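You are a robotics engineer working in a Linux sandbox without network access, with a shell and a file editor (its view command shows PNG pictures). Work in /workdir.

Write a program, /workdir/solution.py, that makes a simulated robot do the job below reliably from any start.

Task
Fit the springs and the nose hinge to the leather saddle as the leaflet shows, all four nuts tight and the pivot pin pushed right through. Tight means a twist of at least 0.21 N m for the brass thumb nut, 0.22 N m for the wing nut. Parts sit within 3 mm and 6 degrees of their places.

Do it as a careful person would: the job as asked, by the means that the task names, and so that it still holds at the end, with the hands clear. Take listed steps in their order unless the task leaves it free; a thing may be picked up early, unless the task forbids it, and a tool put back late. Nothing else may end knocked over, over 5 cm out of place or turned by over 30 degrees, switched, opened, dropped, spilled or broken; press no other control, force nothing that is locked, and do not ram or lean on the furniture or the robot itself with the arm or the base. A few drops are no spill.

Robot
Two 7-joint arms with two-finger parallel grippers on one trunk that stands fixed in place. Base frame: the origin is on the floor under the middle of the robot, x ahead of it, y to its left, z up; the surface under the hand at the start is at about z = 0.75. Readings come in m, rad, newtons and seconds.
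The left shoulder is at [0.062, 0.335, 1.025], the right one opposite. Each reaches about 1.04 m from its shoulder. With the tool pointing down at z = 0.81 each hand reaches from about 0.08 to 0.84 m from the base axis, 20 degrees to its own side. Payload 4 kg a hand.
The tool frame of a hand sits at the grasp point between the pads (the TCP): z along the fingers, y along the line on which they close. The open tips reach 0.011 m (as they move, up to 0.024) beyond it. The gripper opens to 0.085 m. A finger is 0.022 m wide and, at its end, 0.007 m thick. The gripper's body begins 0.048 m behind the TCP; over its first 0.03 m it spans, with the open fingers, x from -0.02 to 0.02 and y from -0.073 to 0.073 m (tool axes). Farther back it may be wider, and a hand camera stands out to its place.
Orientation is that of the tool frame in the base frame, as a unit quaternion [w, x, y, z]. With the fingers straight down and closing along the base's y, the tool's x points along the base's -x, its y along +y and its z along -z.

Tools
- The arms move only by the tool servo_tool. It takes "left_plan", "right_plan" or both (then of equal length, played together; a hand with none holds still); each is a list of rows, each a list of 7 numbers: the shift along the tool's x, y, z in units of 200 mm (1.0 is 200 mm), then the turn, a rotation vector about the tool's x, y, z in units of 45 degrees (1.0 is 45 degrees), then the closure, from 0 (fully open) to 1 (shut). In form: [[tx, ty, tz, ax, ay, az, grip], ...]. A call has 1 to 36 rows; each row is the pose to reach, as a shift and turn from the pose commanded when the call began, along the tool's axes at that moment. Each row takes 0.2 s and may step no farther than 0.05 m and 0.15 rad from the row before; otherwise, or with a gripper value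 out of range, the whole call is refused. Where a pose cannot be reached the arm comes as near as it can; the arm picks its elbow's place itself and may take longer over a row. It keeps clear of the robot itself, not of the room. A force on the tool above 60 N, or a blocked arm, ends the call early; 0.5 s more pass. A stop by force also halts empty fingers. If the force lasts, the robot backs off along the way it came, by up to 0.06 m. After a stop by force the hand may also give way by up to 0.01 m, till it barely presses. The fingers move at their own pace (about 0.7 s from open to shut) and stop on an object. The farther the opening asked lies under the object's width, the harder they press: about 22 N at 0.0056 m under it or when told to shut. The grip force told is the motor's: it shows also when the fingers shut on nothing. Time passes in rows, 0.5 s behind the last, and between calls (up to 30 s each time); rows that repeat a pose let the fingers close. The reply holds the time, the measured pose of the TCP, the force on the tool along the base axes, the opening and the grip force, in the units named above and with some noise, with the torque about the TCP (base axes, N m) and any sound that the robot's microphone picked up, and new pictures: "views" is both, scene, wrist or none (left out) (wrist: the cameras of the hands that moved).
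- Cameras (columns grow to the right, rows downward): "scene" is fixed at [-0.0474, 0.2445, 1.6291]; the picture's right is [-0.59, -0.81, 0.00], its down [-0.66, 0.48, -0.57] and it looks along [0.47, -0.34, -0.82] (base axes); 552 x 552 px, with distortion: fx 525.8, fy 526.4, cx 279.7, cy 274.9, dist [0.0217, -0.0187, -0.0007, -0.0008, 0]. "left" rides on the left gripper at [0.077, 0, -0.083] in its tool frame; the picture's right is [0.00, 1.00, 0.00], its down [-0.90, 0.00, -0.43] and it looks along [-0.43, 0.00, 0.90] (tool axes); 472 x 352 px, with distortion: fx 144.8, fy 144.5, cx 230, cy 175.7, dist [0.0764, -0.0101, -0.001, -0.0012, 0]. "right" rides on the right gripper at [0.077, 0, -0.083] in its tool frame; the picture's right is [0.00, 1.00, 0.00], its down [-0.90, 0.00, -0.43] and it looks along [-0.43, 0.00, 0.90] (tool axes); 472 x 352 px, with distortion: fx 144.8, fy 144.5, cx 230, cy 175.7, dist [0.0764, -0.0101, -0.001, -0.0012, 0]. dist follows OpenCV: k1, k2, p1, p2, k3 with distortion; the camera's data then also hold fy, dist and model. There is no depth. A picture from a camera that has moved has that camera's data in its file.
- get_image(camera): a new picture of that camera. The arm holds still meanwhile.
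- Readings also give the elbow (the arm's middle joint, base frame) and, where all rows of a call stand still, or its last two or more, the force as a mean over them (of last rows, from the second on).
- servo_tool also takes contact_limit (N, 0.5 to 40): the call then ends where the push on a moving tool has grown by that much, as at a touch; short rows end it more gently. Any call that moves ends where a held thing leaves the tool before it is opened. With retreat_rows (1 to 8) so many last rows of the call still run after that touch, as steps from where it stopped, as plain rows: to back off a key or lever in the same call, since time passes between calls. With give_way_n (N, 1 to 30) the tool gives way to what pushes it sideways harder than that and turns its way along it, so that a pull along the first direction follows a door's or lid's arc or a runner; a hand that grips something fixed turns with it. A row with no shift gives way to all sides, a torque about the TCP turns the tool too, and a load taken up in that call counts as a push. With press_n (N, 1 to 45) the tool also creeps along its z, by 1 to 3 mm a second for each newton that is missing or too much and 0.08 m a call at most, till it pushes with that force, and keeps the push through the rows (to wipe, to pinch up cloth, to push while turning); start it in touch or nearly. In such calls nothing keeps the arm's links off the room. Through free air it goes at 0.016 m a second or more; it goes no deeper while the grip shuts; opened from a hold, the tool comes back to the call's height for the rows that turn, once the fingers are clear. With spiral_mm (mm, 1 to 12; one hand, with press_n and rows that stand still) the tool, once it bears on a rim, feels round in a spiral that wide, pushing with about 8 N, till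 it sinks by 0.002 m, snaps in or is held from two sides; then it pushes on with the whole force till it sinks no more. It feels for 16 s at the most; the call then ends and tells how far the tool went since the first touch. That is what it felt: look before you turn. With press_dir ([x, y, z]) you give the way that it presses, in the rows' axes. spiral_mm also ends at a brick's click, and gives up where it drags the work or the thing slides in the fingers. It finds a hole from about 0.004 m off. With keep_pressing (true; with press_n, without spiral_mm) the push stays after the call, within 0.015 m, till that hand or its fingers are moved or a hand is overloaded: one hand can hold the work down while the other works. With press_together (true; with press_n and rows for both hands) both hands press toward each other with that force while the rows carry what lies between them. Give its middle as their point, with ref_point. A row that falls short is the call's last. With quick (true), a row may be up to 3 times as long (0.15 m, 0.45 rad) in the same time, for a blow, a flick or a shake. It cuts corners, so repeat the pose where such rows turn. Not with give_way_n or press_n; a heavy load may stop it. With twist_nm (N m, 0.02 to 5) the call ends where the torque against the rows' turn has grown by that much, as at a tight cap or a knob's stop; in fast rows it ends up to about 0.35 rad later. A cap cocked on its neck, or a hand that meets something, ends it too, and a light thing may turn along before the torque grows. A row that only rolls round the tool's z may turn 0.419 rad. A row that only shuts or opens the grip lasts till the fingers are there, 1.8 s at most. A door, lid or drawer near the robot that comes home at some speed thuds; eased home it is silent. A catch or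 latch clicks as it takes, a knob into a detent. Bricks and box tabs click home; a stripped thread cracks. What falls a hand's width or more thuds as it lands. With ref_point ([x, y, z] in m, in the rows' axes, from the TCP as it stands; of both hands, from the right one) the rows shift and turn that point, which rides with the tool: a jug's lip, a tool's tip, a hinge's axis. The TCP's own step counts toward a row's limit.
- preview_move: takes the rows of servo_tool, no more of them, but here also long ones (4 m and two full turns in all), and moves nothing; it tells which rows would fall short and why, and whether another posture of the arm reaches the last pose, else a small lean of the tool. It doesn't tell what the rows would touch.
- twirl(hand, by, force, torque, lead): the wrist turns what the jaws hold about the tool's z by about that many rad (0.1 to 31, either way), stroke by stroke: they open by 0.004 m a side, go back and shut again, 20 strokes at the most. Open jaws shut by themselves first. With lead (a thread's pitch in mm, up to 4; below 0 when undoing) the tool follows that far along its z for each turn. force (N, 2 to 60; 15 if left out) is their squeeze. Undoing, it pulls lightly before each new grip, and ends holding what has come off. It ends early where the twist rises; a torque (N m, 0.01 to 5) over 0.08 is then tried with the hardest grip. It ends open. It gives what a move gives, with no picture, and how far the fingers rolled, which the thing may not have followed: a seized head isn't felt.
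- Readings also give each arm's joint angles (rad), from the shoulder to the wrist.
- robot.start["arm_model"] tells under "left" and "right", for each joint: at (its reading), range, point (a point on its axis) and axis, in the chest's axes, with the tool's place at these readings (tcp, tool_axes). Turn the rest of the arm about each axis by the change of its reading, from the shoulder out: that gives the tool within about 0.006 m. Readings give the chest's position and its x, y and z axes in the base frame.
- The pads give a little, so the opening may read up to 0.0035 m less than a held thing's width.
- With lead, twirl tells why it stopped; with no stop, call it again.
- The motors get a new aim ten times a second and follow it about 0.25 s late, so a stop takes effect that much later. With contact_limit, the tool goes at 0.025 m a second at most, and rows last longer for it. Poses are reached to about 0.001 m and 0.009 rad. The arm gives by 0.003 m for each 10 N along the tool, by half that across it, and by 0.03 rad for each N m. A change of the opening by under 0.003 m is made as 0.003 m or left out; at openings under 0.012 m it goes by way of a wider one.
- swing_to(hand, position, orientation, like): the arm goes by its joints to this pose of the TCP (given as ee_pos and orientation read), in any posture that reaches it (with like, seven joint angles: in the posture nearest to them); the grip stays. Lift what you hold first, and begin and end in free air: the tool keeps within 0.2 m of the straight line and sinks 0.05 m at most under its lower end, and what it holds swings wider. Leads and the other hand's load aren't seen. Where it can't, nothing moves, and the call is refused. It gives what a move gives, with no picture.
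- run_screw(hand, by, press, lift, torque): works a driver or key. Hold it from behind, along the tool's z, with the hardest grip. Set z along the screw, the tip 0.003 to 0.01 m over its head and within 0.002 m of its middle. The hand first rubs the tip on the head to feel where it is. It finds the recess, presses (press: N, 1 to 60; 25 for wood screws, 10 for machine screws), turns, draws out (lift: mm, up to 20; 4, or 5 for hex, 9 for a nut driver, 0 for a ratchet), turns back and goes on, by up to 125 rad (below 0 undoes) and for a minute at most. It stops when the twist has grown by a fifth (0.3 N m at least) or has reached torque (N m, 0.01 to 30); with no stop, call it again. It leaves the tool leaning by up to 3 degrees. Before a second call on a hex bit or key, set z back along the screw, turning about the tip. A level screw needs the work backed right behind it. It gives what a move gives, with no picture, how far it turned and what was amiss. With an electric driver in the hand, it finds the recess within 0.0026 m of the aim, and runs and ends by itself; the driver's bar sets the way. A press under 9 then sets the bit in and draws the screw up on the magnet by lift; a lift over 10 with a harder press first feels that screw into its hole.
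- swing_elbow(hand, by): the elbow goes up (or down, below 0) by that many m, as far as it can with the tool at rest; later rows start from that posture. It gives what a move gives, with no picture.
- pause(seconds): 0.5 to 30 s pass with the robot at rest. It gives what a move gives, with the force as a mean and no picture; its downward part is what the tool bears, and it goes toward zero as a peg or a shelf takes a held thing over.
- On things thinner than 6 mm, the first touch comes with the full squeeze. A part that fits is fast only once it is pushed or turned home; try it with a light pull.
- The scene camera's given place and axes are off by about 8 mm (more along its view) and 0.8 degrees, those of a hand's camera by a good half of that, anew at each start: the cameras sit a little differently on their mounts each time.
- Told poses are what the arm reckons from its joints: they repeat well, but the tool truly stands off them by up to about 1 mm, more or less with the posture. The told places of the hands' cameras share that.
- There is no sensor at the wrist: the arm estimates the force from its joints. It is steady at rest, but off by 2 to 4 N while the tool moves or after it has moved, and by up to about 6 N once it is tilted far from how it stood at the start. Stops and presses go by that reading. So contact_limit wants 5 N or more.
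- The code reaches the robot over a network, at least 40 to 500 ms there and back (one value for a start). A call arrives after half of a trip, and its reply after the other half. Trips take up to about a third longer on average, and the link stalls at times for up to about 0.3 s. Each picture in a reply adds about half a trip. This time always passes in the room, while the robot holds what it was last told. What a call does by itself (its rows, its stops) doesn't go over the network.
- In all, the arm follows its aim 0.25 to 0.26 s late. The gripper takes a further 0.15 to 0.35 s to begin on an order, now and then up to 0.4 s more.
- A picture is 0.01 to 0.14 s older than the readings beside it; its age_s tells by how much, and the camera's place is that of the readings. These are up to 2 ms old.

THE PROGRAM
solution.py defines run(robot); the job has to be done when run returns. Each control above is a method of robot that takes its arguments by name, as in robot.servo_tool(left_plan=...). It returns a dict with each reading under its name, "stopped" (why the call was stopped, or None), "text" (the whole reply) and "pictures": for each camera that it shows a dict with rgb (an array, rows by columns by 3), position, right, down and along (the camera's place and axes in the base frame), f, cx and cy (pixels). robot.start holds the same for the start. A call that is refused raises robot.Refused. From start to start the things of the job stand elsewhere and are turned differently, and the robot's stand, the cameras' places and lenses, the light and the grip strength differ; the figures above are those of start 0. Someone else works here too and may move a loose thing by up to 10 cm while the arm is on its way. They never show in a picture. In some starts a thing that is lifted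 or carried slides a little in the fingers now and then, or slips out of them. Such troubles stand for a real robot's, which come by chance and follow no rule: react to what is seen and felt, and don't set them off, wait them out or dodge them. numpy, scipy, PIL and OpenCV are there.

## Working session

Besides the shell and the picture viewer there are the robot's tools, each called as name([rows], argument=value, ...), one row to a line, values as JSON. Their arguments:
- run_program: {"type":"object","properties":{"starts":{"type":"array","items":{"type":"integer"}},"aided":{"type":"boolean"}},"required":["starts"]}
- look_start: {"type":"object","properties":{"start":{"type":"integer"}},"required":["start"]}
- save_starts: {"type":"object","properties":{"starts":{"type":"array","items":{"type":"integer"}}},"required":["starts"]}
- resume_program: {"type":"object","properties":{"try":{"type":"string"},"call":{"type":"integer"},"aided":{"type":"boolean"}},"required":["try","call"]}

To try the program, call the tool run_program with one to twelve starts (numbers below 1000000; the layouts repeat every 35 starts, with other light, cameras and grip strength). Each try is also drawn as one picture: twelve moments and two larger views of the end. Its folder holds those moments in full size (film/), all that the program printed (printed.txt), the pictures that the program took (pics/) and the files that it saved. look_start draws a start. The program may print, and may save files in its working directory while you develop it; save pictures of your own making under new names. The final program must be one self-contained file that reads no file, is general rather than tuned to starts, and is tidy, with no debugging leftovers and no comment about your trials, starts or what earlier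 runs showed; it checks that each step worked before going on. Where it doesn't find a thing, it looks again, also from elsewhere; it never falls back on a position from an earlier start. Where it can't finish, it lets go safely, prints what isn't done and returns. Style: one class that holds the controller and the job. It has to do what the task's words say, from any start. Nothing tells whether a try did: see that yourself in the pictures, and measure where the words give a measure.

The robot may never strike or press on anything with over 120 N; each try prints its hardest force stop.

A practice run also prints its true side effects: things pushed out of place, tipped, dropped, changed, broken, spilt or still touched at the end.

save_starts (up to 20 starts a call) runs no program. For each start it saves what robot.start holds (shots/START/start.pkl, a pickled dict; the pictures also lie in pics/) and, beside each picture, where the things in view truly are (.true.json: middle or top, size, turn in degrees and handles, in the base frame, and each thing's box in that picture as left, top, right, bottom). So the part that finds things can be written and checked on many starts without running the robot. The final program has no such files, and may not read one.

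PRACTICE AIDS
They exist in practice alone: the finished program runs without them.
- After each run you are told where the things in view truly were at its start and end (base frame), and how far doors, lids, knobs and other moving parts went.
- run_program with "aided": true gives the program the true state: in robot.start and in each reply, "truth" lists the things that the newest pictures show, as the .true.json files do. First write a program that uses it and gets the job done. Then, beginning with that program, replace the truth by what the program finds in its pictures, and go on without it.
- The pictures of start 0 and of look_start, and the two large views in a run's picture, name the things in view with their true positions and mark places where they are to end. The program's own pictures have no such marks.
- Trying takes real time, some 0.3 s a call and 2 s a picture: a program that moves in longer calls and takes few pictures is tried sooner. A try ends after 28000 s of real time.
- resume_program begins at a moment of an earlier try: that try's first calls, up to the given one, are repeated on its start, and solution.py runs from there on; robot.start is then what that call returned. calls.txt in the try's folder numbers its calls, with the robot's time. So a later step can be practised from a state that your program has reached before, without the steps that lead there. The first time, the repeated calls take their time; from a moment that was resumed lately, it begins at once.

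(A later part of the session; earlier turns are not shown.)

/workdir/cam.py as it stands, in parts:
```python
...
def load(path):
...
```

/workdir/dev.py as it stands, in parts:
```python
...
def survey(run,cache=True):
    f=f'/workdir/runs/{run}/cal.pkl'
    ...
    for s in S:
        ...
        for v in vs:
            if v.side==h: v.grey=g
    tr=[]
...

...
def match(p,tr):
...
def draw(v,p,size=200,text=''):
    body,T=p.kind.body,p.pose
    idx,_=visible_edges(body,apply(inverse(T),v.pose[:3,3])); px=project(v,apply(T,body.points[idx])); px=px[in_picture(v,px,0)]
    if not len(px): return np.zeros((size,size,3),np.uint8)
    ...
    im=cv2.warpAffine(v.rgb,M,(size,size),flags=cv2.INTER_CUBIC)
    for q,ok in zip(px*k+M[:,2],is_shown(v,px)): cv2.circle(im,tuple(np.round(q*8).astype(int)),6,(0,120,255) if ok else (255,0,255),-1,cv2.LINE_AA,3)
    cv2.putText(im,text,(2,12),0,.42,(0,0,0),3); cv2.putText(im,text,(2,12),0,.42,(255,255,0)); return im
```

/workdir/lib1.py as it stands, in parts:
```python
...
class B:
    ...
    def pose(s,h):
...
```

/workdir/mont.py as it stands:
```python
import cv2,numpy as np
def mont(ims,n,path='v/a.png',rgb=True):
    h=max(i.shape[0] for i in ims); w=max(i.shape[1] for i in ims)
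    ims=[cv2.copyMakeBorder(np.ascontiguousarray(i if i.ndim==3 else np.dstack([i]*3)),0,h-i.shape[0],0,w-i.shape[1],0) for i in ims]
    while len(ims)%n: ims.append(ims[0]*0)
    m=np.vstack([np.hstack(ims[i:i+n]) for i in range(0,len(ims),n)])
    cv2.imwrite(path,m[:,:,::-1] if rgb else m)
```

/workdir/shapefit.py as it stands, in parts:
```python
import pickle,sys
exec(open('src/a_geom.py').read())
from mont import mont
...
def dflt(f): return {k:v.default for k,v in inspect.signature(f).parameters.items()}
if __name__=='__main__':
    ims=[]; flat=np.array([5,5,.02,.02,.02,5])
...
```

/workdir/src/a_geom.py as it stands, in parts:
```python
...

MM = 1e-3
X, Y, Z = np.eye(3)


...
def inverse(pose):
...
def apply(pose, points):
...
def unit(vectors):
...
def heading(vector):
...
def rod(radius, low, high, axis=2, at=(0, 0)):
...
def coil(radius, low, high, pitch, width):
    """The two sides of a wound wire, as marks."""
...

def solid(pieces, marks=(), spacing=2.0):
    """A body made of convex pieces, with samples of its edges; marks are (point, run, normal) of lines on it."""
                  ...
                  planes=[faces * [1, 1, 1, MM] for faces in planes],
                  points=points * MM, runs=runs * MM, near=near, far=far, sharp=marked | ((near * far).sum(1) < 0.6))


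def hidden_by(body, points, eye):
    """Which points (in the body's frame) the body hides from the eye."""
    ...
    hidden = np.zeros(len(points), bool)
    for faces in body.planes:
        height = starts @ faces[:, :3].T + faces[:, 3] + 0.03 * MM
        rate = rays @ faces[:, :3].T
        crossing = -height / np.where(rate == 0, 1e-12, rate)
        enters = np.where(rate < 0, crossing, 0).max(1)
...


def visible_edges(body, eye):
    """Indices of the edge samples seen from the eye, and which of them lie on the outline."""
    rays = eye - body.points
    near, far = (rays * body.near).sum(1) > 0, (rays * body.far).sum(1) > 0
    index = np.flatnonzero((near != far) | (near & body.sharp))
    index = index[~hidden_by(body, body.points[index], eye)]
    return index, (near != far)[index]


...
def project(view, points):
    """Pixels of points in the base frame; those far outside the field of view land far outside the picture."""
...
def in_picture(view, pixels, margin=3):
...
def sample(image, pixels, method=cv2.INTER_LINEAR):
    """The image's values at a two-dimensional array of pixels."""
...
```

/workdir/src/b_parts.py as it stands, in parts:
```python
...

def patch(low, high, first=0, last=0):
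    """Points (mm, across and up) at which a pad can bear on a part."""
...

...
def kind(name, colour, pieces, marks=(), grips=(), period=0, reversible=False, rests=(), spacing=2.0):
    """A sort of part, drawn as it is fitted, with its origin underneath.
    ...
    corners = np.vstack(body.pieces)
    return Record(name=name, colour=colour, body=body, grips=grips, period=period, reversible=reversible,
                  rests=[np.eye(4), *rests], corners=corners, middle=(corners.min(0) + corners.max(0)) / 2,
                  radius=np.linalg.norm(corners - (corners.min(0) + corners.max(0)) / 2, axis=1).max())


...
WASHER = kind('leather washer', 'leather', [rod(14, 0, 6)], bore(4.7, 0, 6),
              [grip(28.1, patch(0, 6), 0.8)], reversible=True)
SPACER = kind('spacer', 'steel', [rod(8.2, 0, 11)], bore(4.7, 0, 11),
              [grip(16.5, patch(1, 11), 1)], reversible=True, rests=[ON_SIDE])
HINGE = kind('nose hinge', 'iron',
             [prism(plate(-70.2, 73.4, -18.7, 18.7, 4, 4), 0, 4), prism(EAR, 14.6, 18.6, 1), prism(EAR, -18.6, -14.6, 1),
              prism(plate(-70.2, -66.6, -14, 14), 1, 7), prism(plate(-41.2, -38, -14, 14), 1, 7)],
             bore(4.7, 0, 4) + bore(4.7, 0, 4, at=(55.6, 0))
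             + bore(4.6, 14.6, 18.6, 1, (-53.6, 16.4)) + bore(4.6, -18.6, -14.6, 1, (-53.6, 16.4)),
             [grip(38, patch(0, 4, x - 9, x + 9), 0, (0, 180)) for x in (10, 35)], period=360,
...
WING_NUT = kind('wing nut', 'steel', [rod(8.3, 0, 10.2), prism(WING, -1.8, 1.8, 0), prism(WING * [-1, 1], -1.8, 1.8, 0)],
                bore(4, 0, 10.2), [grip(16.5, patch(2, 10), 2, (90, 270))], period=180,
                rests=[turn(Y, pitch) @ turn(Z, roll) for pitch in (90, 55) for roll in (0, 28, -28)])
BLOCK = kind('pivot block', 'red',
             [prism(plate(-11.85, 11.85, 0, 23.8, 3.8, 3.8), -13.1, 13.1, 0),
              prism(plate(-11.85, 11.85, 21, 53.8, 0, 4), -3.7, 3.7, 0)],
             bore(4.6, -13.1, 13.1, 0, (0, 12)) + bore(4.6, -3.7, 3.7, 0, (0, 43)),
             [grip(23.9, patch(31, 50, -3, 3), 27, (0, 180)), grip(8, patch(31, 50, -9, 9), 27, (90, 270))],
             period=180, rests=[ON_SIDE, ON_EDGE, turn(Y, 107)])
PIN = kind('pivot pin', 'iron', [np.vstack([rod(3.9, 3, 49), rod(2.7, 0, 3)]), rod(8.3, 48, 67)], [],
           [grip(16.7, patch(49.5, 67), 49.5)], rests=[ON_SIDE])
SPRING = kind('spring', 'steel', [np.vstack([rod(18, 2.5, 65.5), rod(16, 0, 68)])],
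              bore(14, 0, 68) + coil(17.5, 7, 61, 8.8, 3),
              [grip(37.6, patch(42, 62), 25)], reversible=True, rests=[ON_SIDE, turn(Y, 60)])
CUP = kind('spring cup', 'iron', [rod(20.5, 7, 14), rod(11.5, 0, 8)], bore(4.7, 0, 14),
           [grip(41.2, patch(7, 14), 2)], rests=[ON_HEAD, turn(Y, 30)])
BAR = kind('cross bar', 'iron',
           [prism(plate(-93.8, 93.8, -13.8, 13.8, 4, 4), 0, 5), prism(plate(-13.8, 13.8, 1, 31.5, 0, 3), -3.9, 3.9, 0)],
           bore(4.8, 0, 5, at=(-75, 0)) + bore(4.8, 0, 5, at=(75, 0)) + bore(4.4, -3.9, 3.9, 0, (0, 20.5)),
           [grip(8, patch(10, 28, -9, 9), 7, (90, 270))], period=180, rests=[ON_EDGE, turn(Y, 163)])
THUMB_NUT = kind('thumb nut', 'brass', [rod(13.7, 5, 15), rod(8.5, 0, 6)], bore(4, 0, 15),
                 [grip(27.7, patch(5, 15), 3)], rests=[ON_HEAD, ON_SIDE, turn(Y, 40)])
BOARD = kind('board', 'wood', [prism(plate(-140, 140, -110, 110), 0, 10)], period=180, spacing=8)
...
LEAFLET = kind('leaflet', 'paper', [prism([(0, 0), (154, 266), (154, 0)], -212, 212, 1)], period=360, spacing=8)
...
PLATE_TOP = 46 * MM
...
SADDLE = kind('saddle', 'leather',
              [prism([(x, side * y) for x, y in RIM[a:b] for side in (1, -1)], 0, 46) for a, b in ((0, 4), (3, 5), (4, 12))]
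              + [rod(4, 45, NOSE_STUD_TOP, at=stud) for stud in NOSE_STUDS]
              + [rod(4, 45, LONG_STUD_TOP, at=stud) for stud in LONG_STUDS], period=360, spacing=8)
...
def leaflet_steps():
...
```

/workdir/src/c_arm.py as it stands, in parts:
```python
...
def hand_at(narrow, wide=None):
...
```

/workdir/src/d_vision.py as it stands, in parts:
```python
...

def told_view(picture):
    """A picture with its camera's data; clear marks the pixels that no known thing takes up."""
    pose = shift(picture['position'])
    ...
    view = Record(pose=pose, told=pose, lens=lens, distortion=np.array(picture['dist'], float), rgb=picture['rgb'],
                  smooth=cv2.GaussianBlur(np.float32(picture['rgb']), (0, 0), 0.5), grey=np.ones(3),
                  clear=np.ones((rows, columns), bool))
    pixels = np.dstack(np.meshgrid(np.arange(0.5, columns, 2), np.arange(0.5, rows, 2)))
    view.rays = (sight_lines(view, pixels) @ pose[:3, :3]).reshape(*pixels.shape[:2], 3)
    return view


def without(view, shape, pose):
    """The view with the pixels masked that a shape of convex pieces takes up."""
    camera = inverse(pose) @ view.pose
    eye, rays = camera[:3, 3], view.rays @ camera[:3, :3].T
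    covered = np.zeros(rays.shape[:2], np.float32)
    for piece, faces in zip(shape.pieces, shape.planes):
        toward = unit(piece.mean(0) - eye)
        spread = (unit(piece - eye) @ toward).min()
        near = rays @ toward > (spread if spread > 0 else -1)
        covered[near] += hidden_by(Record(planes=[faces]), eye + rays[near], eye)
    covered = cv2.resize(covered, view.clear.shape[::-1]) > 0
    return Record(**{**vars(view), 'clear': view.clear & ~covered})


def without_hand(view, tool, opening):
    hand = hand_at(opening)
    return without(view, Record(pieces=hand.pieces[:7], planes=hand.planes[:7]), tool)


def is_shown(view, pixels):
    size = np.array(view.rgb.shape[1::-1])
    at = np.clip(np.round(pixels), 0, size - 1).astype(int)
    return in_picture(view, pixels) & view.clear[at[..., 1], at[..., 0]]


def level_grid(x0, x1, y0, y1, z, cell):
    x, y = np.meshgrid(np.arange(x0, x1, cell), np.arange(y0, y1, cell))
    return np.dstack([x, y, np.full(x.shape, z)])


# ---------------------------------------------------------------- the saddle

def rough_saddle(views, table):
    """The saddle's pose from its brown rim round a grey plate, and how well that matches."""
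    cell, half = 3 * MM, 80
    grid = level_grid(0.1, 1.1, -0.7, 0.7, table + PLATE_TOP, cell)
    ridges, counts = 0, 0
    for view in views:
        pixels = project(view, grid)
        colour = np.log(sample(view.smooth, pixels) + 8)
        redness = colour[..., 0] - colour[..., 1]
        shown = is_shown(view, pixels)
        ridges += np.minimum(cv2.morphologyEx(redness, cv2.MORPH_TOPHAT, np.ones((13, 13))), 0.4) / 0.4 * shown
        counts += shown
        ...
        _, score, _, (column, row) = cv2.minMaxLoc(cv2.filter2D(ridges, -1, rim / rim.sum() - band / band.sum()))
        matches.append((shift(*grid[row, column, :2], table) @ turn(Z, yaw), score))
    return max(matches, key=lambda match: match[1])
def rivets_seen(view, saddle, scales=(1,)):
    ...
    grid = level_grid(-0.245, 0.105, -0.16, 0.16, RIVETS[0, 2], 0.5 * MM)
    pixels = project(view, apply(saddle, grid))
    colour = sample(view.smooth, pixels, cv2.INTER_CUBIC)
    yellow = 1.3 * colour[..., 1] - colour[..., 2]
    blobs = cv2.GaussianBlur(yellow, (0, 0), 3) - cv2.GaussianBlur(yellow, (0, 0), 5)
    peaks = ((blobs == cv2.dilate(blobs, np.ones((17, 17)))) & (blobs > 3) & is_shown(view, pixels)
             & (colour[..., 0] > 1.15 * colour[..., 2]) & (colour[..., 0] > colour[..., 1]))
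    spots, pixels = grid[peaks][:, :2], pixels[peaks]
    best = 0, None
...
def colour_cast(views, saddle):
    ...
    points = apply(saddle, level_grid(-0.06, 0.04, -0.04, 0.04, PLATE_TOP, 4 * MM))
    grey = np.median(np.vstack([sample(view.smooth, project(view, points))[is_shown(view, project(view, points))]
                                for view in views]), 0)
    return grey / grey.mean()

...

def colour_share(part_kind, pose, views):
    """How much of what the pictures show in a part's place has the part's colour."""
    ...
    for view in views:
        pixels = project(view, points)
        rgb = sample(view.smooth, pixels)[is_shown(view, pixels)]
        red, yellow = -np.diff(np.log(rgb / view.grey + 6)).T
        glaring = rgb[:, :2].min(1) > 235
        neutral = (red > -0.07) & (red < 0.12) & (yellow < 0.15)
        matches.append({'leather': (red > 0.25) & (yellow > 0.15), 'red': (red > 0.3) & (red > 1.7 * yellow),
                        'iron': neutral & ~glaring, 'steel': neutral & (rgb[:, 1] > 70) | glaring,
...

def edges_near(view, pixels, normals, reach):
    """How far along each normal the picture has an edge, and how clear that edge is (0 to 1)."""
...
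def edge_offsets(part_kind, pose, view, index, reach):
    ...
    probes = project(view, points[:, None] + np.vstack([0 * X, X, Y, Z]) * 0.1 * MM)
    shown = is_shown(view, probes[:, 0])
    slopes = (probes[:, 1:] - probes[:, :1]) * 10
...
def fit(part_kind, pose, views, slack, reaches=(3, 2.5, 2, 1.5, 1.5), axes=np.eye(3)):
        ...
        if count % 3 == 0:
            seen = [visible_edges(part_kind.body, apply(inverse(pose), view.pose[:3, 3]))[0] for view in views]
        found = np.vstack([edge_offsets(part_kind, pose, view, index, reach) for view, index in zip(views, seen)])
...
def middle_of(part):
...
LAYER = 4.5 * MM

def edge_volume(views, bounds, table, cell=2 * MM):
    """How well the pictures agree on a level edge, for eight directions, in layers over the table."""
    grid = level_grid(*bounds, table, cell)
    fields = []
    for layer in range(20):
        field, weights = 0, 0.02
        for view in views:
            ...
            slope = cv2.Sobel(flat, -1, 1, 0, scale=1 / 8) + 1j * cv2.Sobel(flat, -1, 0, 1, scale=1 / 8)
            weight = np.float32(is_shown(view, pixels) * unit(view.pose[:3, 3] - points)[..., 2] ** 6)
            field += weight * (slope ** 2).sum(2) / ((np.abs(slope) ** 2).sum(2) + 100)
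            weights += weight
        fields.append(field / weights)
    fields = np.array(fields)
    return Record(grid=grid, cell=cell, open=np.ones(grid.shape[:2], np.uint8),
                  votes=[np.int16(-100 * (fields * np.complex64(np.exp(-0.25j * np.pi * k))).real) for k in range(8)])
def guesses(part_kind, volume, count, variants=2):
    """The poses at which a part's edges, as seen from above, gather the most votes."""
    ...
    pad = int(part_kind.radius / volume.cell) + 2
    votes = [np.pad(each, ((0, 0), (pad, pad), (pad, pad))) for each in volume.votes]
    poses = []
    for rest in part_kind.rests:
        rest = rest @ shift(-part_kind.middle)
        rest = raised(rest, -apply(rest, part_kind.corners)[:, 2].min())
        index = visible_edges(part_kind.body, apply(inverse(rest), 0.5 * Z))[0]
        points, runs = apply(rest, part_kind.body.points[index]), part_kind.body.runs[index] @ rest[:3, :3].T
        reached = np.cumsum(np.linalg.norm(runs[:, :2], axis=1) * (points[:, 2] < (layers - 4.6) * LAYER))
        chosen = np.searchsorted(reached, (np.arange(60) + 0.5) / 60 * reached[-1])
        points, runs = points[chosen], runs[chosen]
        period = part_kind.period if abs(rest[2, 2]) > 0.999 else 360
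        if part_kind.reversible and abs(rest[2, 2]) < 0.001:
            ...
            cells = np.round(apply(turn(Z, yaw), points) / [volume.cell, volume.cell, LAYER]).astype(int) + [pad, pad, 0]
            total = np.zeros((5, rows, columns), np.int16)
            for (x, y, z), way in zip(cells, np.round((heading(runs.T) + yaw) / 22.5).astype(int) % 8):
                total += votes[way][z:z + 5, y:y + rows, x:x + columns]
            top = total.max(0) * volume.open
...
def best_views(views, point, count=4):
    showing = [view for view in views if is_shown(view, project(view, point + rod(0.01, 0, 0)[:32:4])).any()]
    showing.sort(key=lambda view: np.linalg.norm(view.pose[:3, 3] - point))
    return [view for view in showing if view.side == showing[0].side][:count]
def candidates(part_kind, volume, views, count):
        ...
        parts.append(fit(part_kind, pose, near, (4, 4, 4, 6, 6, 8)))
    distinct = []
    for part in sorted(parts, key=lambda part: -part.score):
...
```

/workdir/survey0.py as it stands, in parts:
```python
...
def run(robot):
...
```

View /workdir/v/a.png

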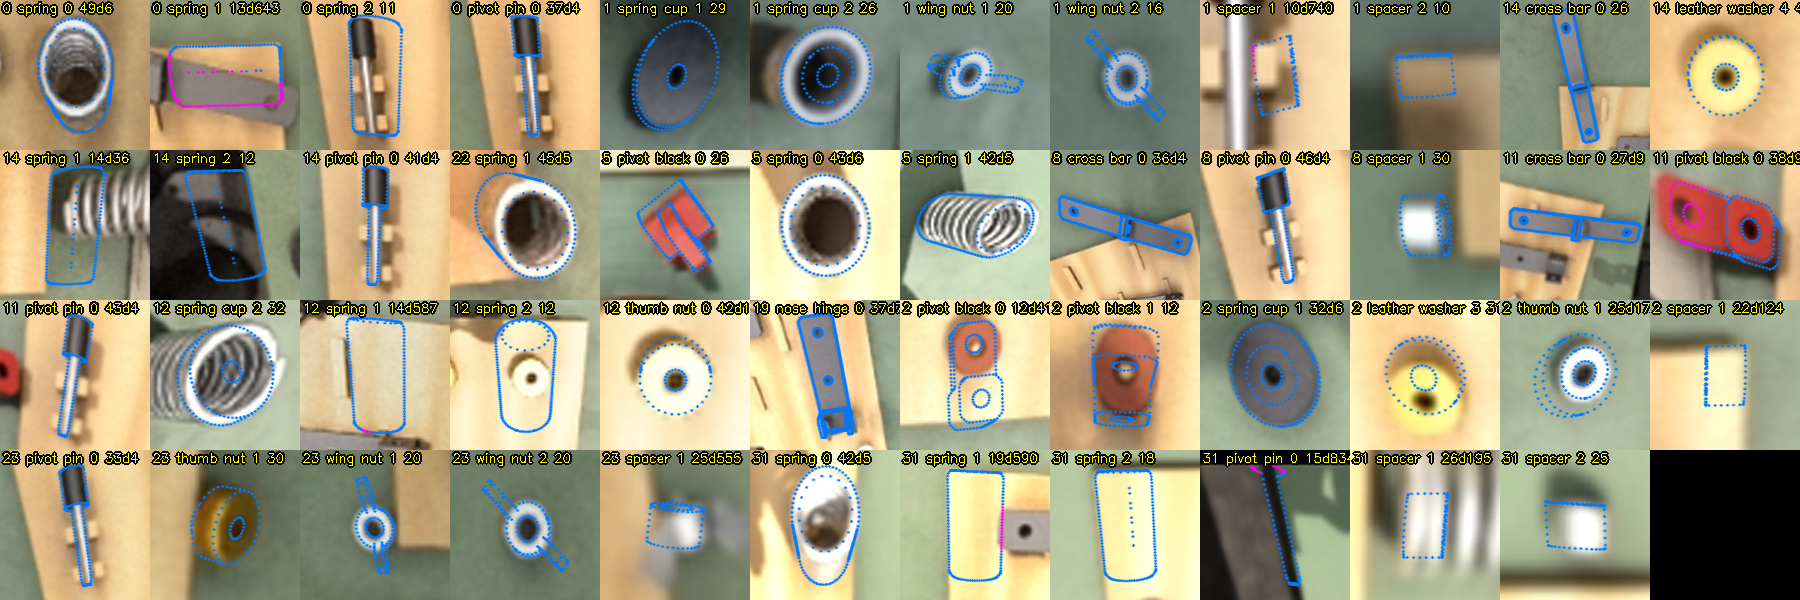

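```bash
cd /workdir && python - <<'E'
import re
s=open('src/a_geom.py').read()
a=s.index("def hidden_by"); b=s.index("def visible_edges")
s=s[:a]+'''def first_hit(faces, starts, ways):
    """How far rays go before they meet a convex piece; infinite where they miss it."""
    height = starts @ faces[:, :3].T + faces[:, 3] + 0.03 * MM
    rate = ways @ faces[:, :3].T
    crossing = -height / np.where(rate == 0, 1e-12, rate)
    enters = np.maximum(np.where(rate < 0, crossing, 0).max(1), 0)
    return np.where(enters < np.where(rate >= 0, crossing, np.inf).min(1), enters, np.inf)


'''+s[b:]
s=s.replace('''    """Indices of the edge samples seen from the eye, and which of them lie on the outline."""
    rays = eye - body.points
''','''    """Indices of the edge samples that are seen from the eye."""
    rays = unit(eye - body.points)
''').replace('''    index = index[~hidden_by(body, body.points[index], eye)]
    return index, (near != far)[index]
''','''    for faces in body.planes:
        index = index[np.isinf(first_hit(faces, body.points[index] + 0.4 * MM * rays[index], rays[index]))]
    return index
''')
open('src/a_geom.py','w').write(s)
s=open('src/b_parts.py').read()
s=s.replace("coil(17.5,","coil(18,")
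open('src/b_parts.py','w').write(s)
s=open('src/d_vision.py').read()
s=s.replace("clear marks the pixels that no known thing takes up.","free is how far its rays go before they meet a known thing.")
s=s.replace(""", grey=np.ones(3),
                  clear=np.ones((rows, columns), bool))""",", grey=np.ones(3))")
s=s.replace("""reshape(*pixels.shape[:2], 3)
    return view""","""reshape(*pixels.shape[:2], 3)
    view.free = np.full(pixels.shape[:2], 9.0)
    return view""")
a=s.index("def without("); b=s.index("def level_grid")
s=s[:a]+'''def without(view, shape, pose):
    """The view with all that is hidden by a shape of convex pieces masked."""
    camera = inverse(pose) @ view.pose
    eye, rays, free = camera[:3, 3], view.rays @ camera[:3, :3].T, view.free.copy()
    for piece, faces in zip(shape.pieces, shape.planes):
        toward = unit(piece.mean(0) - eye)
        spread = (unit(piece - eye) @ toward).min()
        near = rays @ toward > (spread if spread > 0 else -1)
        free[near] = np.minimum(free[near], first_hit(faces, eye, rays[near]))
    return Record(**{**vars(view), 'free': free})


def without_hand(view, tool, opening):
    hand = hand_at(opening)
    view = without(view, Record(pieces=hand.pieces[:7], planes=hand.planes[:7]), tool)
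    view.free = cv2.erode(view.free, cv2.getStructuringElement(cv2.MORPH_CROSS, (3, 3)))
    return view


def is_shown(view, points, pixels):
    cells = np.clip(pixels / 2 + 0.25, 0, np.array(view.free.shape[::-1]) - 1).astype(int)
    distances = np.linalg.norm(points - view.pose[:3, 3], axis=-1)
    return in_picture(view, pixels) & (distances < view.free[cells[..., 1], cells[..., 0]] + 4 * MM)


def colours_at(view, points, method=cv2.INTER_LINEAR):
    """The colours at a two-dimensional array of points, and which of these the picture shows."""
    pixels = project(view, points)
    return sample(view.smooth, pixels, method), is_shown(view, points, pixels)


'''+s[b:]
s=s.replace("""        pixels = project(view, grid)
        colour = np.log(sample(view.smooth, pixels) + 8)
        redness = colour[..., 0] - colour[..., 1]
        shown = is_shown(view, pixels)
""","""        colour, shown = colours_at(view, grid)
        redness = np.log((colour[..., 0] + 8) / (colour[..., 1] + 8))
""")
s=s.replace("""    pixels = project(view, apply(saddle, grid))
    colour = sample(view.smooth, pixels, cv2.INTER_CUBIC)
""","""    colour, shown = colours_at(view, apply(saddle, grid), cv2.INTER_CUBIC)
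""").replace("& (blobs > 3) & is_shown(view, pixels)","& (blobs > 3) & shown").replace("grid[peaks][:, :2], pixels[peaks]","grid[peaks][:, :2], project(view, apply(saddle, grid[peaks]))")
s=s.replace("""    grey = np.median(np.vstack([sample(view.smooth, project(view, points))[is_shown(view, project(view, points))]
                                for view in views]), 0)
""","""    grey = np.median(np.vstack([colour[shown] for colour, shown in (colours_at(view, points) for view in views)]), 0)
""")
s=s.replace("""        pixels = project(view, points)
        rgb = sample(view.smooth, pixels)[is_shown(view, pixels)]
""","""        colour, shown = colours_at(view, points)
        rgb = colour[shown]
""")
s=s.replace("(red > 0.25) & (yellow > 0.15), 'red'","(red > 0.25) & (yellow > 0.15) & (yellow < 1.4 * red),\n                        'red'")
s=s.replace("is_shown(view, probes[:, 0])","is_shown(view, points, probes[:, 0])")
s=s.replace("view.pose[:3, 3]))[0] for view","view.pose[:3, 3])) for view").replace("0.5 * Z))[0]","0.5 * Z))")
s=s.replace("""            pixels = project(view, points)
            flat = sample(view.smooth, pixels)
""","""            flat, shown = colours_at(view, points)
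""").replace("np.float32(is_shown(view, pixels) *","np.float32(shown *")
s=s.replace("""    showing = [view for view in views if is_shown(view, project(view, point + rod(0.01, 0, 0)[:32:4])).any()]
""","""    showing = [view for view in views if is_shown(view, point, project(view, point))]
""")
a=s.index("    distinct = []")
s=s[:a]+'''    return parts


def overlap(part, other):
    """Whether two parts would take up the same room."""
    if np.linalg.norm(middle_of(part) - middle_of(other)) > part.kind.radius + other.kind.radius:
        return False
    outlines = [cv2.convexHull(np.float32(apply(each.pose, each.kind.corners)[:, :2] / MM)) for each in (part, other)]
    return cv2.intersectConvexConvex(*outlines)[0] > 0.6 * min(cv2.contourArea(outline) for outline in outlines)


def choose(parts, wanted, taken=()):
    """The best supported of the candidate parts, one for each of the wanted kinds."""
    wanted, chosen = list(wanted), []
    for part in sorted(parts, key=lambda part: -part.score * (0.55 if part.kind is SPACER else 1)):
        if (part.score > 0.2 and any(each is part.kind for each in wanted)
                and not any(overlap(part, other) for other in [*taken, *chosen])):
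            del wanted[[each is part.kind for each in wanted].index(True)]
            chosen.append(part)
    return chosen


def close_off(volume, thing):
    for piece in thing.kind.body.pieces:
        cells = (apply(thing.pose, piece) - volume.grid[0, 0])[:, :2] / volume.cell
        cv2.fillConvexPoly(volume.open, cv2.convexHull(np.int32(cells + 0.5)), 0)
'''
open('src/d_vision.py','w').write(s)
s=open('dev.py').read()
s=s.replace("idx,_=visible_edges(body,apply(inverse(T),v.pose[:3,3])); px=project(v,apply(T,body.points[idx])); px=px[in_picture(v,px,0)]","idx=visible_edges(body,apply(inverse(T),v.pose[:3,3])); P=apply(T,body.points[idx]); px=project(v,P); P=P[in_picture(v,px,0)]; px=px[in_picture(v,px,0)]").replace("is_shown(v,px)","is_shown(v,P,px)")
open('dev.py','w').write(s)
E
cat > t2.py <<'E'
from dev import *
cv2.setNumThreads(1)
def one(run):
    vs,cal,tr=survey(run); S=cal['right'][1]; out=[run[9:]]; bad=[]
    vs=[without(v,SADDLE.body,cal[v.side][1]) for v in vs]; x,y=S[:2,3]
    vol=edge_volume(vs,(x-.31,x+.3,y-.56,y+.56),.75); close_off(vol,Record(kind=SADDLE,pose=S))
    L=choose(candidates(LEAFLET,vol,vs,8),[LEAFLET])[0]; close_off(vol,L)
    K=((BAR,1),(HINGE,1),(BLOCK,1),(CUP,2),(WASHER,4),(SPRING,2),(PIN,1),(THUMB_NUT,2),(WING_NUT,2),(SPACER,2))
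    C=[p for k,n in K for p in candidates(k,vol,vs,6+4*n)]; ch=choose(C,[k for k,n in K for _ in range(n)])
    for k,n in K:
        c=[p for p in ch if p.kind is k]; o=[]
        for p in c:
            t=match(p,tr); d=np.linalg.norm(middle_of(p)-t['centre'])*1e3 if t and k is not WING_NUT else 0
            if d>5 or p.score<.33: o.append(f"{p.score*100:.0f}d{d:.0f}"); bad.append(draw((best_views(vs,middle_of(p)) or vs)[0],p,150,text=f'{run[9:]} {k.name} {o[-1]}'))
        r=[p for p in C if p.kind is k and not any(overlap(p,q) for q in ch)]
        if r:
            p=max(r,key=lambda p:p.score)
            if len(c)<n or p.score>.7*c[-1].score: o.append(f"|{p.score*100:.0f}"+' MISSING'*(len(c)<n)); bad.append(draw((best_views(vs,middle_of(p)) or vs)[0],p,150,text=f'{run[9:]} {k.name} {o[-1]}'))
        if o: out.append(k.name+' '+' '.join(o))
    return ', '.join(out),bad
if __name__=='__main__':
    from multiprocessing import Pool
    ims=[]
    for o,b in Pool(2).map(one,[os.path.basename(d) for a in sys.argv[1:] for d in sorted(glob.glob('runs/'+a))],1): print(o); ims+=b
    mont(ims,min(len(ims),12))
E
time python t2.py '026*' '027*'
```

```text
0, spring 42d6 23d4 |23
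1, spring cup 29d2, spring 33d2 30d1, wing nut |12 MISSING, spacer |30
14, cross bar 26d3, spring 25d2
22
5, spring 47d5 43d5, spacer |25
8, spacer 30d3 |21
11, cross bar 27d9, pivot block 32d4 |24, spring 26d2, wing nut 33d0
12, spring cup |32, spring 28d5, thumb nut 42d11, spacer 38d14
19, nose hinge 37d7
2, pivot block |9 MISSING, spring cup 32d6, pivot pin 32d4
23, thumb nut 20d3, wing nut |15 MISSING
25, thumb nut 31d4
31, spring 30d5 28d20, pivot pin |15 MISSING, spacer 25d1 |19
7
real	3m3.021s
user	5m56.620s
sys	0m3.405s
```

View /workdir/v/a.png

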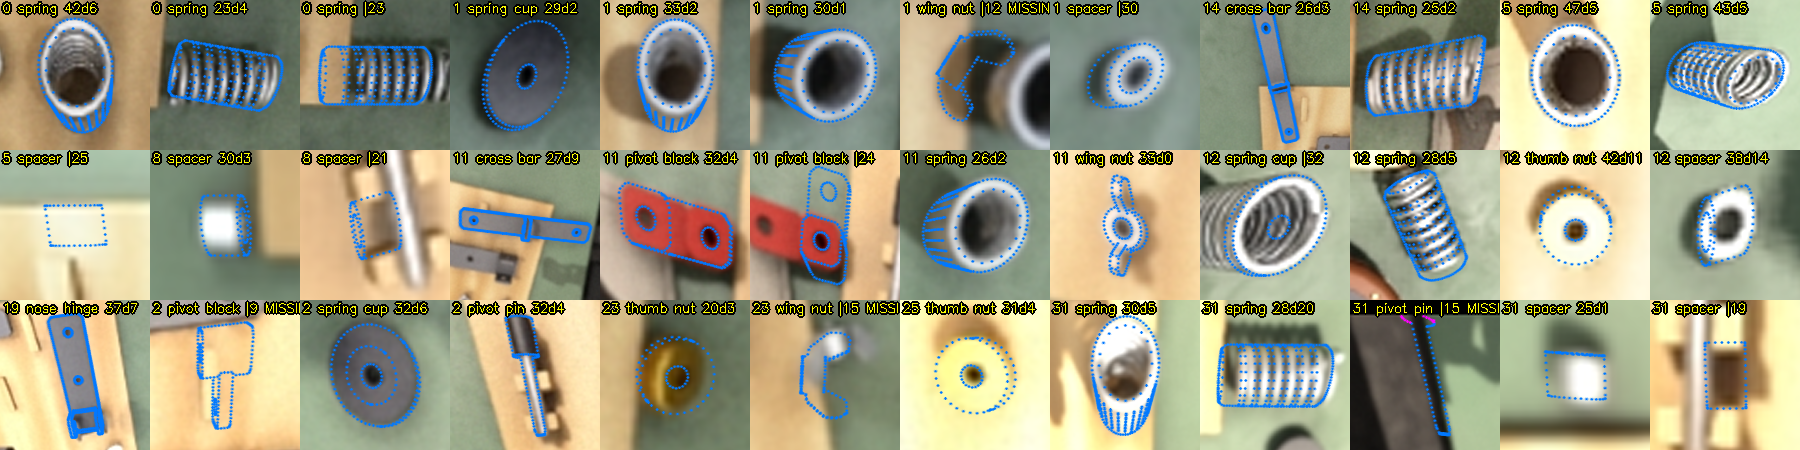

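```bash
cd /workdir && python - <<'E'
s=open('src/b_parts.py').read()
s=s.replace("""    return Record(name=name, colour=colour, body=body, grips=grips, period=period, reversible=reversible,
                  rests=[np.eye(4), *rests], corners=corners, middle=(corners.min(0) + corners.max(0)) / 2,
                  radius=np.linalg.norm(corners - (corners.min(0) + corners.max(0)) / 2, axis=1).max())
""","""    middle = (corners.min(0) + corners.max(0)) / 2
    return Record(name=name, colour=COLOURS.index(colour), body=body, grips=grips, period=period, reversible=reversible,
                  rests=[np.eye(4), *rests], corners=corners, middle=middle,
                  radius=np.linalg.norm(corners - middle, axis=1).max())
""").replace("def patch(","COLOURS = ['leather', 'red', 'iron', 'steel', 'brass', 'wood']\n\n\ndef patch(").replace("'paper'","'steel'")
open('src/b_parts.py','w').write(s)
s=open('src/a_geom.py').read()
s=s.replace('''def solid(pieces''','''def scattered(hull, spacing):
    """Points spread evenly over the faces of a convex piece."""
    a, b, c = hull.points[hull.simplices].transpose(1, 0, 2)
    areas = np.cumsum(np.linalg.norm(np.cross(b - a, c - a), axis=1) / 2)
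    face = np.searchsorted(areas, np.arange(0, areas[-1], spacing ** 2))
    shares = np.outer(np.arange(len(face)), [0.7549, 0.5698]) % 1
    shares = np.where(shares.sum(1, keepdims=True) > 1, 1 - shares, shares)
    return a[face] + shares[:, :1] * (b - a)[face] + shares[:, 1:] * (c - a)[face]


def solid(pieces''')
s=s.replace("""                  points=points * MM, runs""","""                  skin=np.vstack([scattered(hull, 1 + spacing / 2) for hull in hulls]) * MM,
                  points=points * MM, runs""")
open('src/a_geom.py','w').write(s)
s=open('src/d_vision.py').read()
s=s.replace("def told_view(picture):","def told_view(picture, grey=np.ones(3)):").replace(", grey=np.ones(3))\n",")\n").replace("    view.free = np.full(pixels.shape[:2], 9.0)\n","    view.free = np.full(pixels.shape[:2], 9.0)\n    view.classes = colour_classes(view.smooth, grey)\n")
s=s.replace("def told_view(",'''def colour_classes(rgb, grey):
    """For each of the COLOURS, whether a pixel may show it; glare may be any bright stuff."""
    balanced = np.log(rgb / grey + 6)
    red, yellow = balanced[..., 0] - balanced[..., 1], balanced[..., 1] - balanced[..., 2]
    glaring = rgb[..., :2].min(-1) > 235
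    neutral = (red > -0.08) & (red < 0.12) & (yellow < 0.13)
    return np.float32(np.stack([(red > 0.25) & (yellow > 0.15) & (yellow < 1.4 * red), (red > 0.3) & (red > 1.7 * yellow),
                                neutral & ~glaring, neutral & (rgb[..., 1] > 70) | (rgb.min(-1) > 225),
                                (red > -0.06) & (yellow > 0.12 + 2.3 * red) | glaring, (red > 0) & (yellow > 0.1) | glaring], -1))


def told_view(''')
a=s.index("def colour_share"); b=s.index("def edges_near")
s=s[:a]+'''def inner_points(part_kind, count):
    skin = part_kind.body.skin
    return skin[np.linspace(0, len(skin) - 1, count).astype(int)] * 0.9 + part_kind.middle * 0.1


def colour_share(part_kind, pose, views):
    """How much of what the pictures show in a part's place has the part's colour."""
    points = apply(pose, inner_points(part_kind, 100))[None]
    matches = np.concatenate([sample(view.classes, pixels)[is_shown(view, points, pixels), part_kind.colour]
                              for view in views for pixels in [project(view, points)]])
    return matches.sum() / (len(matches) + 1)


'''+s[b:]
s=s.replace("""    fields = []
    for layer in range(20):
        field, weights = 0, 0.02""","""    fields, tints = [], []
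    for layer in range(20):
        field, tint, weights = 0, 0, 0.02""").replace("""            flat, shown = colours_at(view, points)
""","""            pixels = project(view, points)
            flat, shown = sample(view.smooth, pixels), is_shown(view, points, pixels)
""").replace("""            weights += weight
        fields.append(field / weights)
""","""            tint += weight[..., None] * sample(view.classes, pixels)
            weights += weight
        fields.append(field / weights)
        tints.append(np.int16(100 * tint / weights[..., None]))
""").replace("open=np.ones(grid.shape[:2], np.uint8),","open=np.ones(grid.shape[:2], np.uint8), tints=np.array(tints),")
s=s.replace("for each in volume.votes]","for each in [*volume.votes, volume.tints[..., part_kind.colour]]]")
s=s.replace("""        points, runs = points[chosen], runs[chosen]
""","""        inner = apply(rest, inner_points(part_kind, 24))
        points, runs = np.vstack([points[chosen], inner[inner[:, 2] < ceiling]]), runs[chosen]
""").replace("(points[:, 2] < (layers - 4.6) * LAYER)","(points[:, 2] < ceiling)").replace("    poses = []\n    for rest","    poses, ceiling = [], (layers - 4.6) * LAYER\n    for rest")
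s=s.replace("""            for (x, y, z), way in zip(cells, np.round((heading(runs.T) + yaw) / 22.5).astype(int) % 8):
""","""            ways = np.round((heading(runs.T) + yaw) / 22.5).astype(int) % 8
            for (x, y, z), way in itertools.zip_longest(cells, ways, fillvalue=8):
""")
open('src/d_vision.py','w').write(s)
s=open('dev.py').read()
s=s.replace("v.grey=g","v.classes=colour_classes(v.smooth,g)")
open('dev.py','w').write(s)
s=open('t2.py').read()
s=s.replace("    for k,n in K:\n","""    for p in ch: close_off(vol,p)
    miss=[k for k,n in K for _ in range(n-sum(p.kind is k for p in ch))]
    if miss: out.append('PASS2'); C2=[p for k in miss for p in candidates(k,vol,vs,20)]; C+=C2; ch+=choose(C2,miss,ch)
    for k,n in K:
""")
open('t2.py','w').write(s)
E
time python t2.py '026_start[15]' '027_start2' '027_start23' '027_start31' '027_start12'
```

```text
1, PASS2, spring cup 29d2, spring 30d1 29d2, pivot pin |18 MISSING, wing nut 32d0
5, PASS2, spring 47d5 43d5, pivot pin |20 MISSING, wing nut 22d0 |20, spacer 46d533 |35
2, spring cup 32d6, pivot pin 20d204 |19
23, PASS2, pivot pin |19 MISSING, thumb nut 30d3, wing nut 29d0 |23
31, PASS2, spring 31d4 30d5, pivot pin |17 MISSING, wing nut |19 MISSING, spacer 42d632 |30
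12, spring cup |32, spring 28d5, pivot pin 20d335 |16, spacer 38d12
real	1m47.223s
user	3m29.049s
sys	0m1.719s
```

View /workdir/v/a.png

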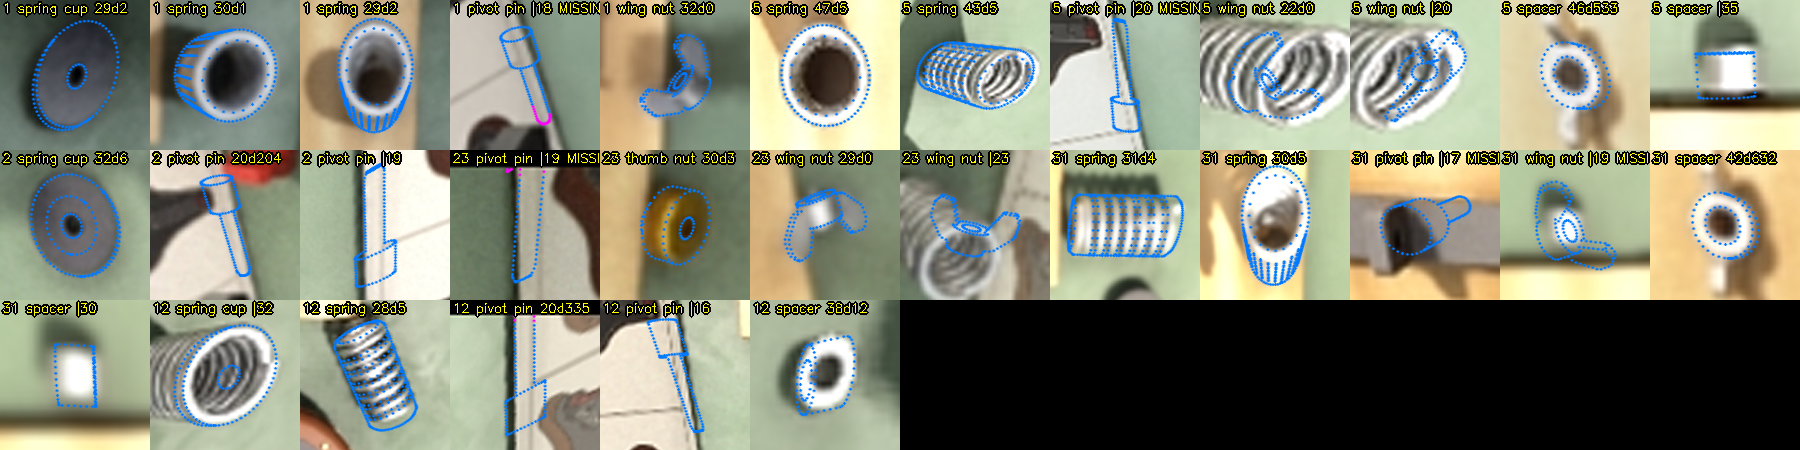

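```bash
cd /workdir && python - <<'E'
s=open('src/b_parts.py').read()
s=s.replace("['leather', 'red', 'iron', 'steel', 'brass', 'wood']","['iron', 'steel', 'leather', 'red', 'brass', 'wood', 'green']")
open('src/b_parts.py','w').write(s)
s=open('src/d_vision.py').read()
a=s.index("    return np.float32(np.stack([(red"); b=s.index("def told_view")
s=s[:a]+'''    classes = {'iron': neutral & ~glaring, 'steel': neutral & (rgb[..., 1] > 70) | (rgb.min(-1) > 225),
               'leather': (red > 0.25) & (yellow > 0.15) & (yellow < 1.4 * red), 'red': (red > 0.3) & (red > 1.7 * yellow),
               'brass': (red > -0.06) & (yellow > 0.12 + 2.3 * red) | glaring, 'wood': (red > 0) & (yellow > 0.1) | glaring,
               'green': (red < -0.06) & (yellow > 0.06) & (yellow < 0.45)}
    return np.float32(np.stack([classes[colour] for colour in COLOURS], -1))


'''+s[b:]
s=s.replace('''"""The view with all that is hidden by a shape of convex pieces masked."""''','''"""The view in which a shape of convex pieces hides what is behind it and no longer passes for metal."""''')
s=s.replace("""    return Record(**{**vars(view), 'free': free})
""","""    classes = view.classes.copy()
    classes[cv2.resize(np.float32(free < view.free), classes.shape[1::-1]) > 0, :2] = 0
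    return Record(**{**vars(view), 'free': free, 'classes': classes})
""")
s=s.replace("(layers - 4.6)","(layers - 5.6)").replace("np.zeros((5, rows","np.zeros((6, rows").replace("z:z + 5,","z:z + 6,")
s=s.replace("def edge_volume(views, bounds, table, cell=2 * MM):","def edge_volume(views, bounds, layers, cell=2 * MM):").replace("level_grid(*bounds, table, cell)","level_grid(*bounds, TABLE, cell)").replace("for layer in range(20):","for layer in range(layers):")
s=s.replace("def rough_saddle(views, table):","def rough_saddle(views):").replace("table + PLATE_TOP","TABLE + PLATE_TOP").replace(":2], table)",":2], TABLE)")
a=s.index("def close_off")
s=s[:a]+'''def close_off(volume, thing):
    """Takes the votes that a known thing accounts for out of the search."""
    taken = np.zeros_like(volume.open)
    for piece in thing.kind.body.pieces:
        outline = cv2.convexHull(np.int32((apply(thing.pose, piece) - volume.grid[0, 0])[:, :2] / volume.cell + 0.5))
        cv2.drawContours(taken, [outline], 0, 1, 1 if thing.kind is BOARD else -1)
    if thing.kind is not BOARD:
        volume.open[taken > 0] = 0
    for votes in volume.votes:
        votes[:, cv2.dilate(taken, np.ones((5, 5))) > 0] //= 3


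def search(views, bounds, wanted, known):
    """Finds one thing for each of the wanted kinds within bounds, large ones first."""
    found = []
    for stage in ((LEAFLET, BOARD), (BAR, HINGE, SPRING), (BLOCK, CUP, WASHER, PIN, THUMB_NUT, WING_NUT, SPACER)):
        missing = [each for each in wanted if each in stage]
        if not missing:
            continue
        known_parts = [thing for thing in known + found if thing.kind is not BOARD]
        masked = [masking(view, known_parts) for view in views]
        volume = edge_volume(masked, bounds, 21 if SPRING in missing else 16)
        for count in (6, 20):
            for thing in known + found:
                close_off(volume, thing)
            parts = [part for each in stage if each in missing
                     for part in candidates(each, volume, masked, count + 4 * missing.count(each))]
            for part in choose(parts, missing, [thing for thing in known + found if thing.kind.grips]):
                missing.remove(part.kind)
                found.append(part)
    return found
'''
s=s.replace("""        if (part.score > 0.2 and any(each is part.kind for each in wanted)
                and not any(overlap(part, other) for other in [*taken, *chosen])):
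            del wanted[[each is part.kind for each in wanted].index(True)]
""","""        if part.score > 0.2 and part.kind in wanted and not any(overlap(part, other) for other in [*taken, *chosen]):
            wanted.remove(part.kind)
""")
s=s.replace("def without_hand(",'''def masking(view, things):
    for thing in things:
        view = without(view, thing.kind.body, thing.pose)
    return view


def without_hand(''')
s=s.replace("""    return Record(grid=grid, cell=cell, open=np.ones(grid.shape[:2], np.uint8), tints""","""    green = cv2.erode(np.uint8(tints[0][..., -2:].sum(2) > 50), np.ones((3, 3)))
    on_table = cv2.fillConvexPoly(green, cv2.convexHull(cv2.findNonZero(green)), 1) if green.any() else 1 - green
    return Record(grid=grid, cell=cell, open=on_table, tints""")
open('src/d_vision.py','w').write(s)
s=open('src/a_geom.py').read()
s=s.replace("MM = 1e-3\n","MM = 1e-3\nTABLE = 0.75\n")
open('src/a_geom.py','w').write(s)
E
cat > t2.py <<'E'
from dev import *
cv2.setNumThreads(1)
def one(run):
    vs,cal,tr=survey(run); S=cal['right'][1]; out=[run[9:]]; bad=[]; x,y=S[:2,3]
    want=[LEAFLET,BOARD,BOARD]+[s.kind for st in leaflet_steps() for s in st]
    ch=search(vs,(x-.31,x+.3,y-.56,y+.56),want,[Record(kind=SADDLE,pose=S)])
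    pickle.dump([(p.kind.name,p.pose,p.score) for p in ch],open('cache/'+run+'.parts','wb'))
    for p in ch:
        k=p.kind; want.remove(k); t=match(p,tr); d=np.linalg.norm(middle_of(p)-t['centre'])*1e3 if t and k is not WING_NUT else 0
        if d>6 or p.score<.3: out.append(f"{k.name} {p.score*100:.0f}d{d:.0f}"); bad.append(draw((best_views(vs,middle_of(p)) or vs)[0],p,150,text=f'{run[9:]} {out[-1]}'))
    return ', '.join(out+['MISSING '+k.name for k in want]),bad
if __name__=='__main__':
    from multiprocessing import Pool
    ims=[]
    for o,b in Pool(2).map(one,[os.path.basename(d) for a in sys.argv[1:] for d in sorted(glob.glob('runs/'+a))],1): print(o); ims+=b
    mont(ims,min(len(ims),12))
E
time python t2.py '026*' '027*'
```

```text
0, spring 25d2
1, spring 30d1, spring 29d2, spring cup 30d2
14, cross bar 26d3, spring 25d2
22
5, leaflet 21d0
8, spacer 28d4
11, cross bar 28d9, spring 26d2, pivot block 31d25
12, spring 29d5, spacer 38d12, MISSING pivot pin
19, nose hinge 39d7
2, spring cup 32d6
23, thumb nut 30d3, wing nut 29d0
25
31, spring 30d3, spacer 30d3, MISSING pivot pin
7
real	6m17.394s
user	12m21.450s
sys	0m4.193s
```

View /workdir/v/a.png

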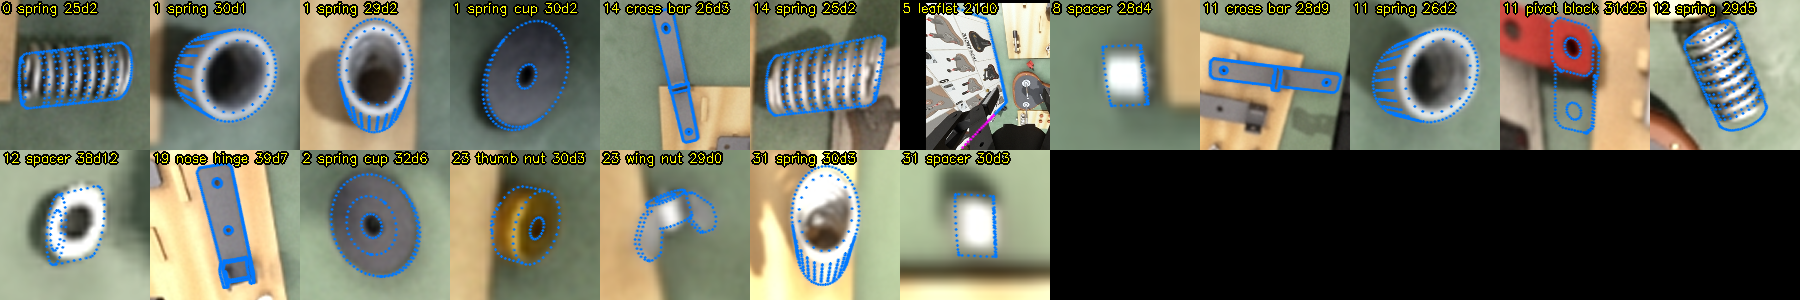

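```bash
cd /workdir
cat > t1.py <<'E'
from dev import *
ims=[]
for run in('027_start12','027_start31'):
    vs,cal,tr=survey(run); c=[t for t in tr if t['name']=='pivot pin'][0]['centre']
    for n,T,sc in pickle.load(open('cache/'+run+'.parts','rb')):
        if n=='leaflet' or np.linalg.norm(T[:3,3]-c)<.1: print(n,T[:3,3],sc)
    vol=edge_volume(vs,(c[0]-.08,c[0]+.08,c[1]-.08,c[1]+.08),16); G=guesses(PIN,vol,3); C=candidates(PIN,vol,vs,3)
    for g,p in list(zip(G,C))[3:]: print((apply(g,PIN.middle)-c)*1e3,(middle_of(p)-c)*1e3,round(p.score,2),round(p.support,2))
    ims+=[draw(v,C[3]) for v in best_views(vs,np.array(c))]+[cv2.resize(np.uint8(vol.tints[6][...,[0,1,6]]*2.5),(200,200))]
vs,cal,tr=survey('026_start5'); x,y=cal['right'][1][:2,3]; vol=edge_volume(vs,(x-.31,x+.3,y-.56,y+.56),16); ims.append(cv2.resize(vol.open*255,(200,200)))
mont(ims,11)
E
python t1.py
```

```text
leaflet [ 0.71 -0.17  0.75] 0.5901515951555029
[72.  18.   0.8] [75.65 15.22 -6.29] 0.12 0.12
[72.  18.  -3.7] [71.31 19.06 -3.93] 0.09 0.09
leaflet [ 0.8  -0.05  0.75] 0.5935574266180389
[  4.   70.  -21.7] [  4.66  69.9  -22.98] 0.06 0.1
```

View /workdir/v/a.png

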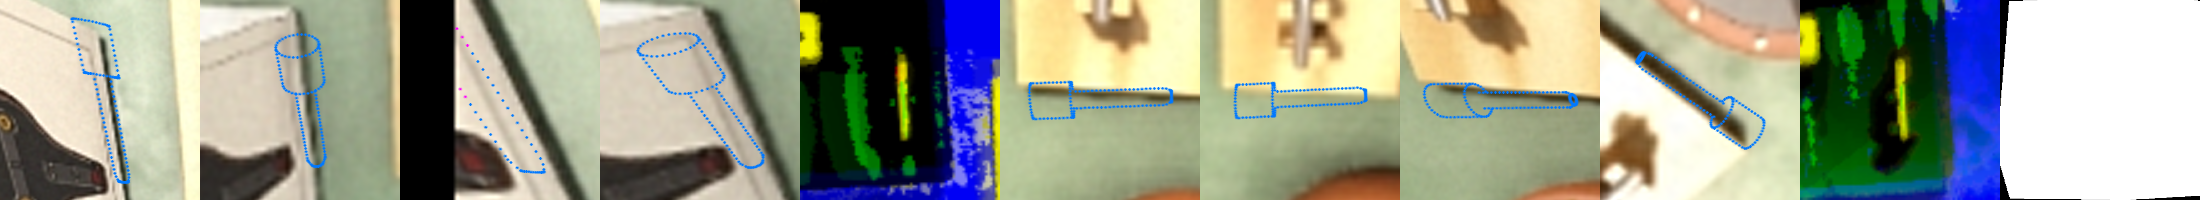

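```bash
cd /workdir && python - <<'E'
s=open('src/d_vision.py').read()
a=s.index("    green = cv2.erode("); b=s.index("    return Record(grid=grid")
s=s[:a]+s[b:]
s=s.replace("open=on_table","open=np.ones(grid.shape[:2], np.uint8)").replace(""",
               'green': (red < -0.06) & (yellow > 0.06) & (yellow < 0.45)}""","}").replace("'wood': (red > 0) &","'wood': (red > -0.04) &")
open('src/d_vision.py','w').write(s)
s=open('src/b_parts.py').read().replace(", 'wood', 'green']",", 'wood']")
open('src/b_parts.py','w').write(s)
E
sed -i 's/\[0,1,6\]/[0,1,5]/; /026_start5/d' t1.py; python t1.py
```

```text
leaflet [ 0.71 -0.17  0.75] 0.5901515951555029
[72.  18.   0.8] [75.65 15.22 -6.29] 0.12 0.12
[72.  18.  -3.7] [71.31 19.06 -3.93] 0.09 0.09
leaflet [ 0.8  -0.05  0.75] 0.5935574266180389
[  4.   70.  -21.7] [  4.66  69.9  -22.98] 0.06 0.1
```

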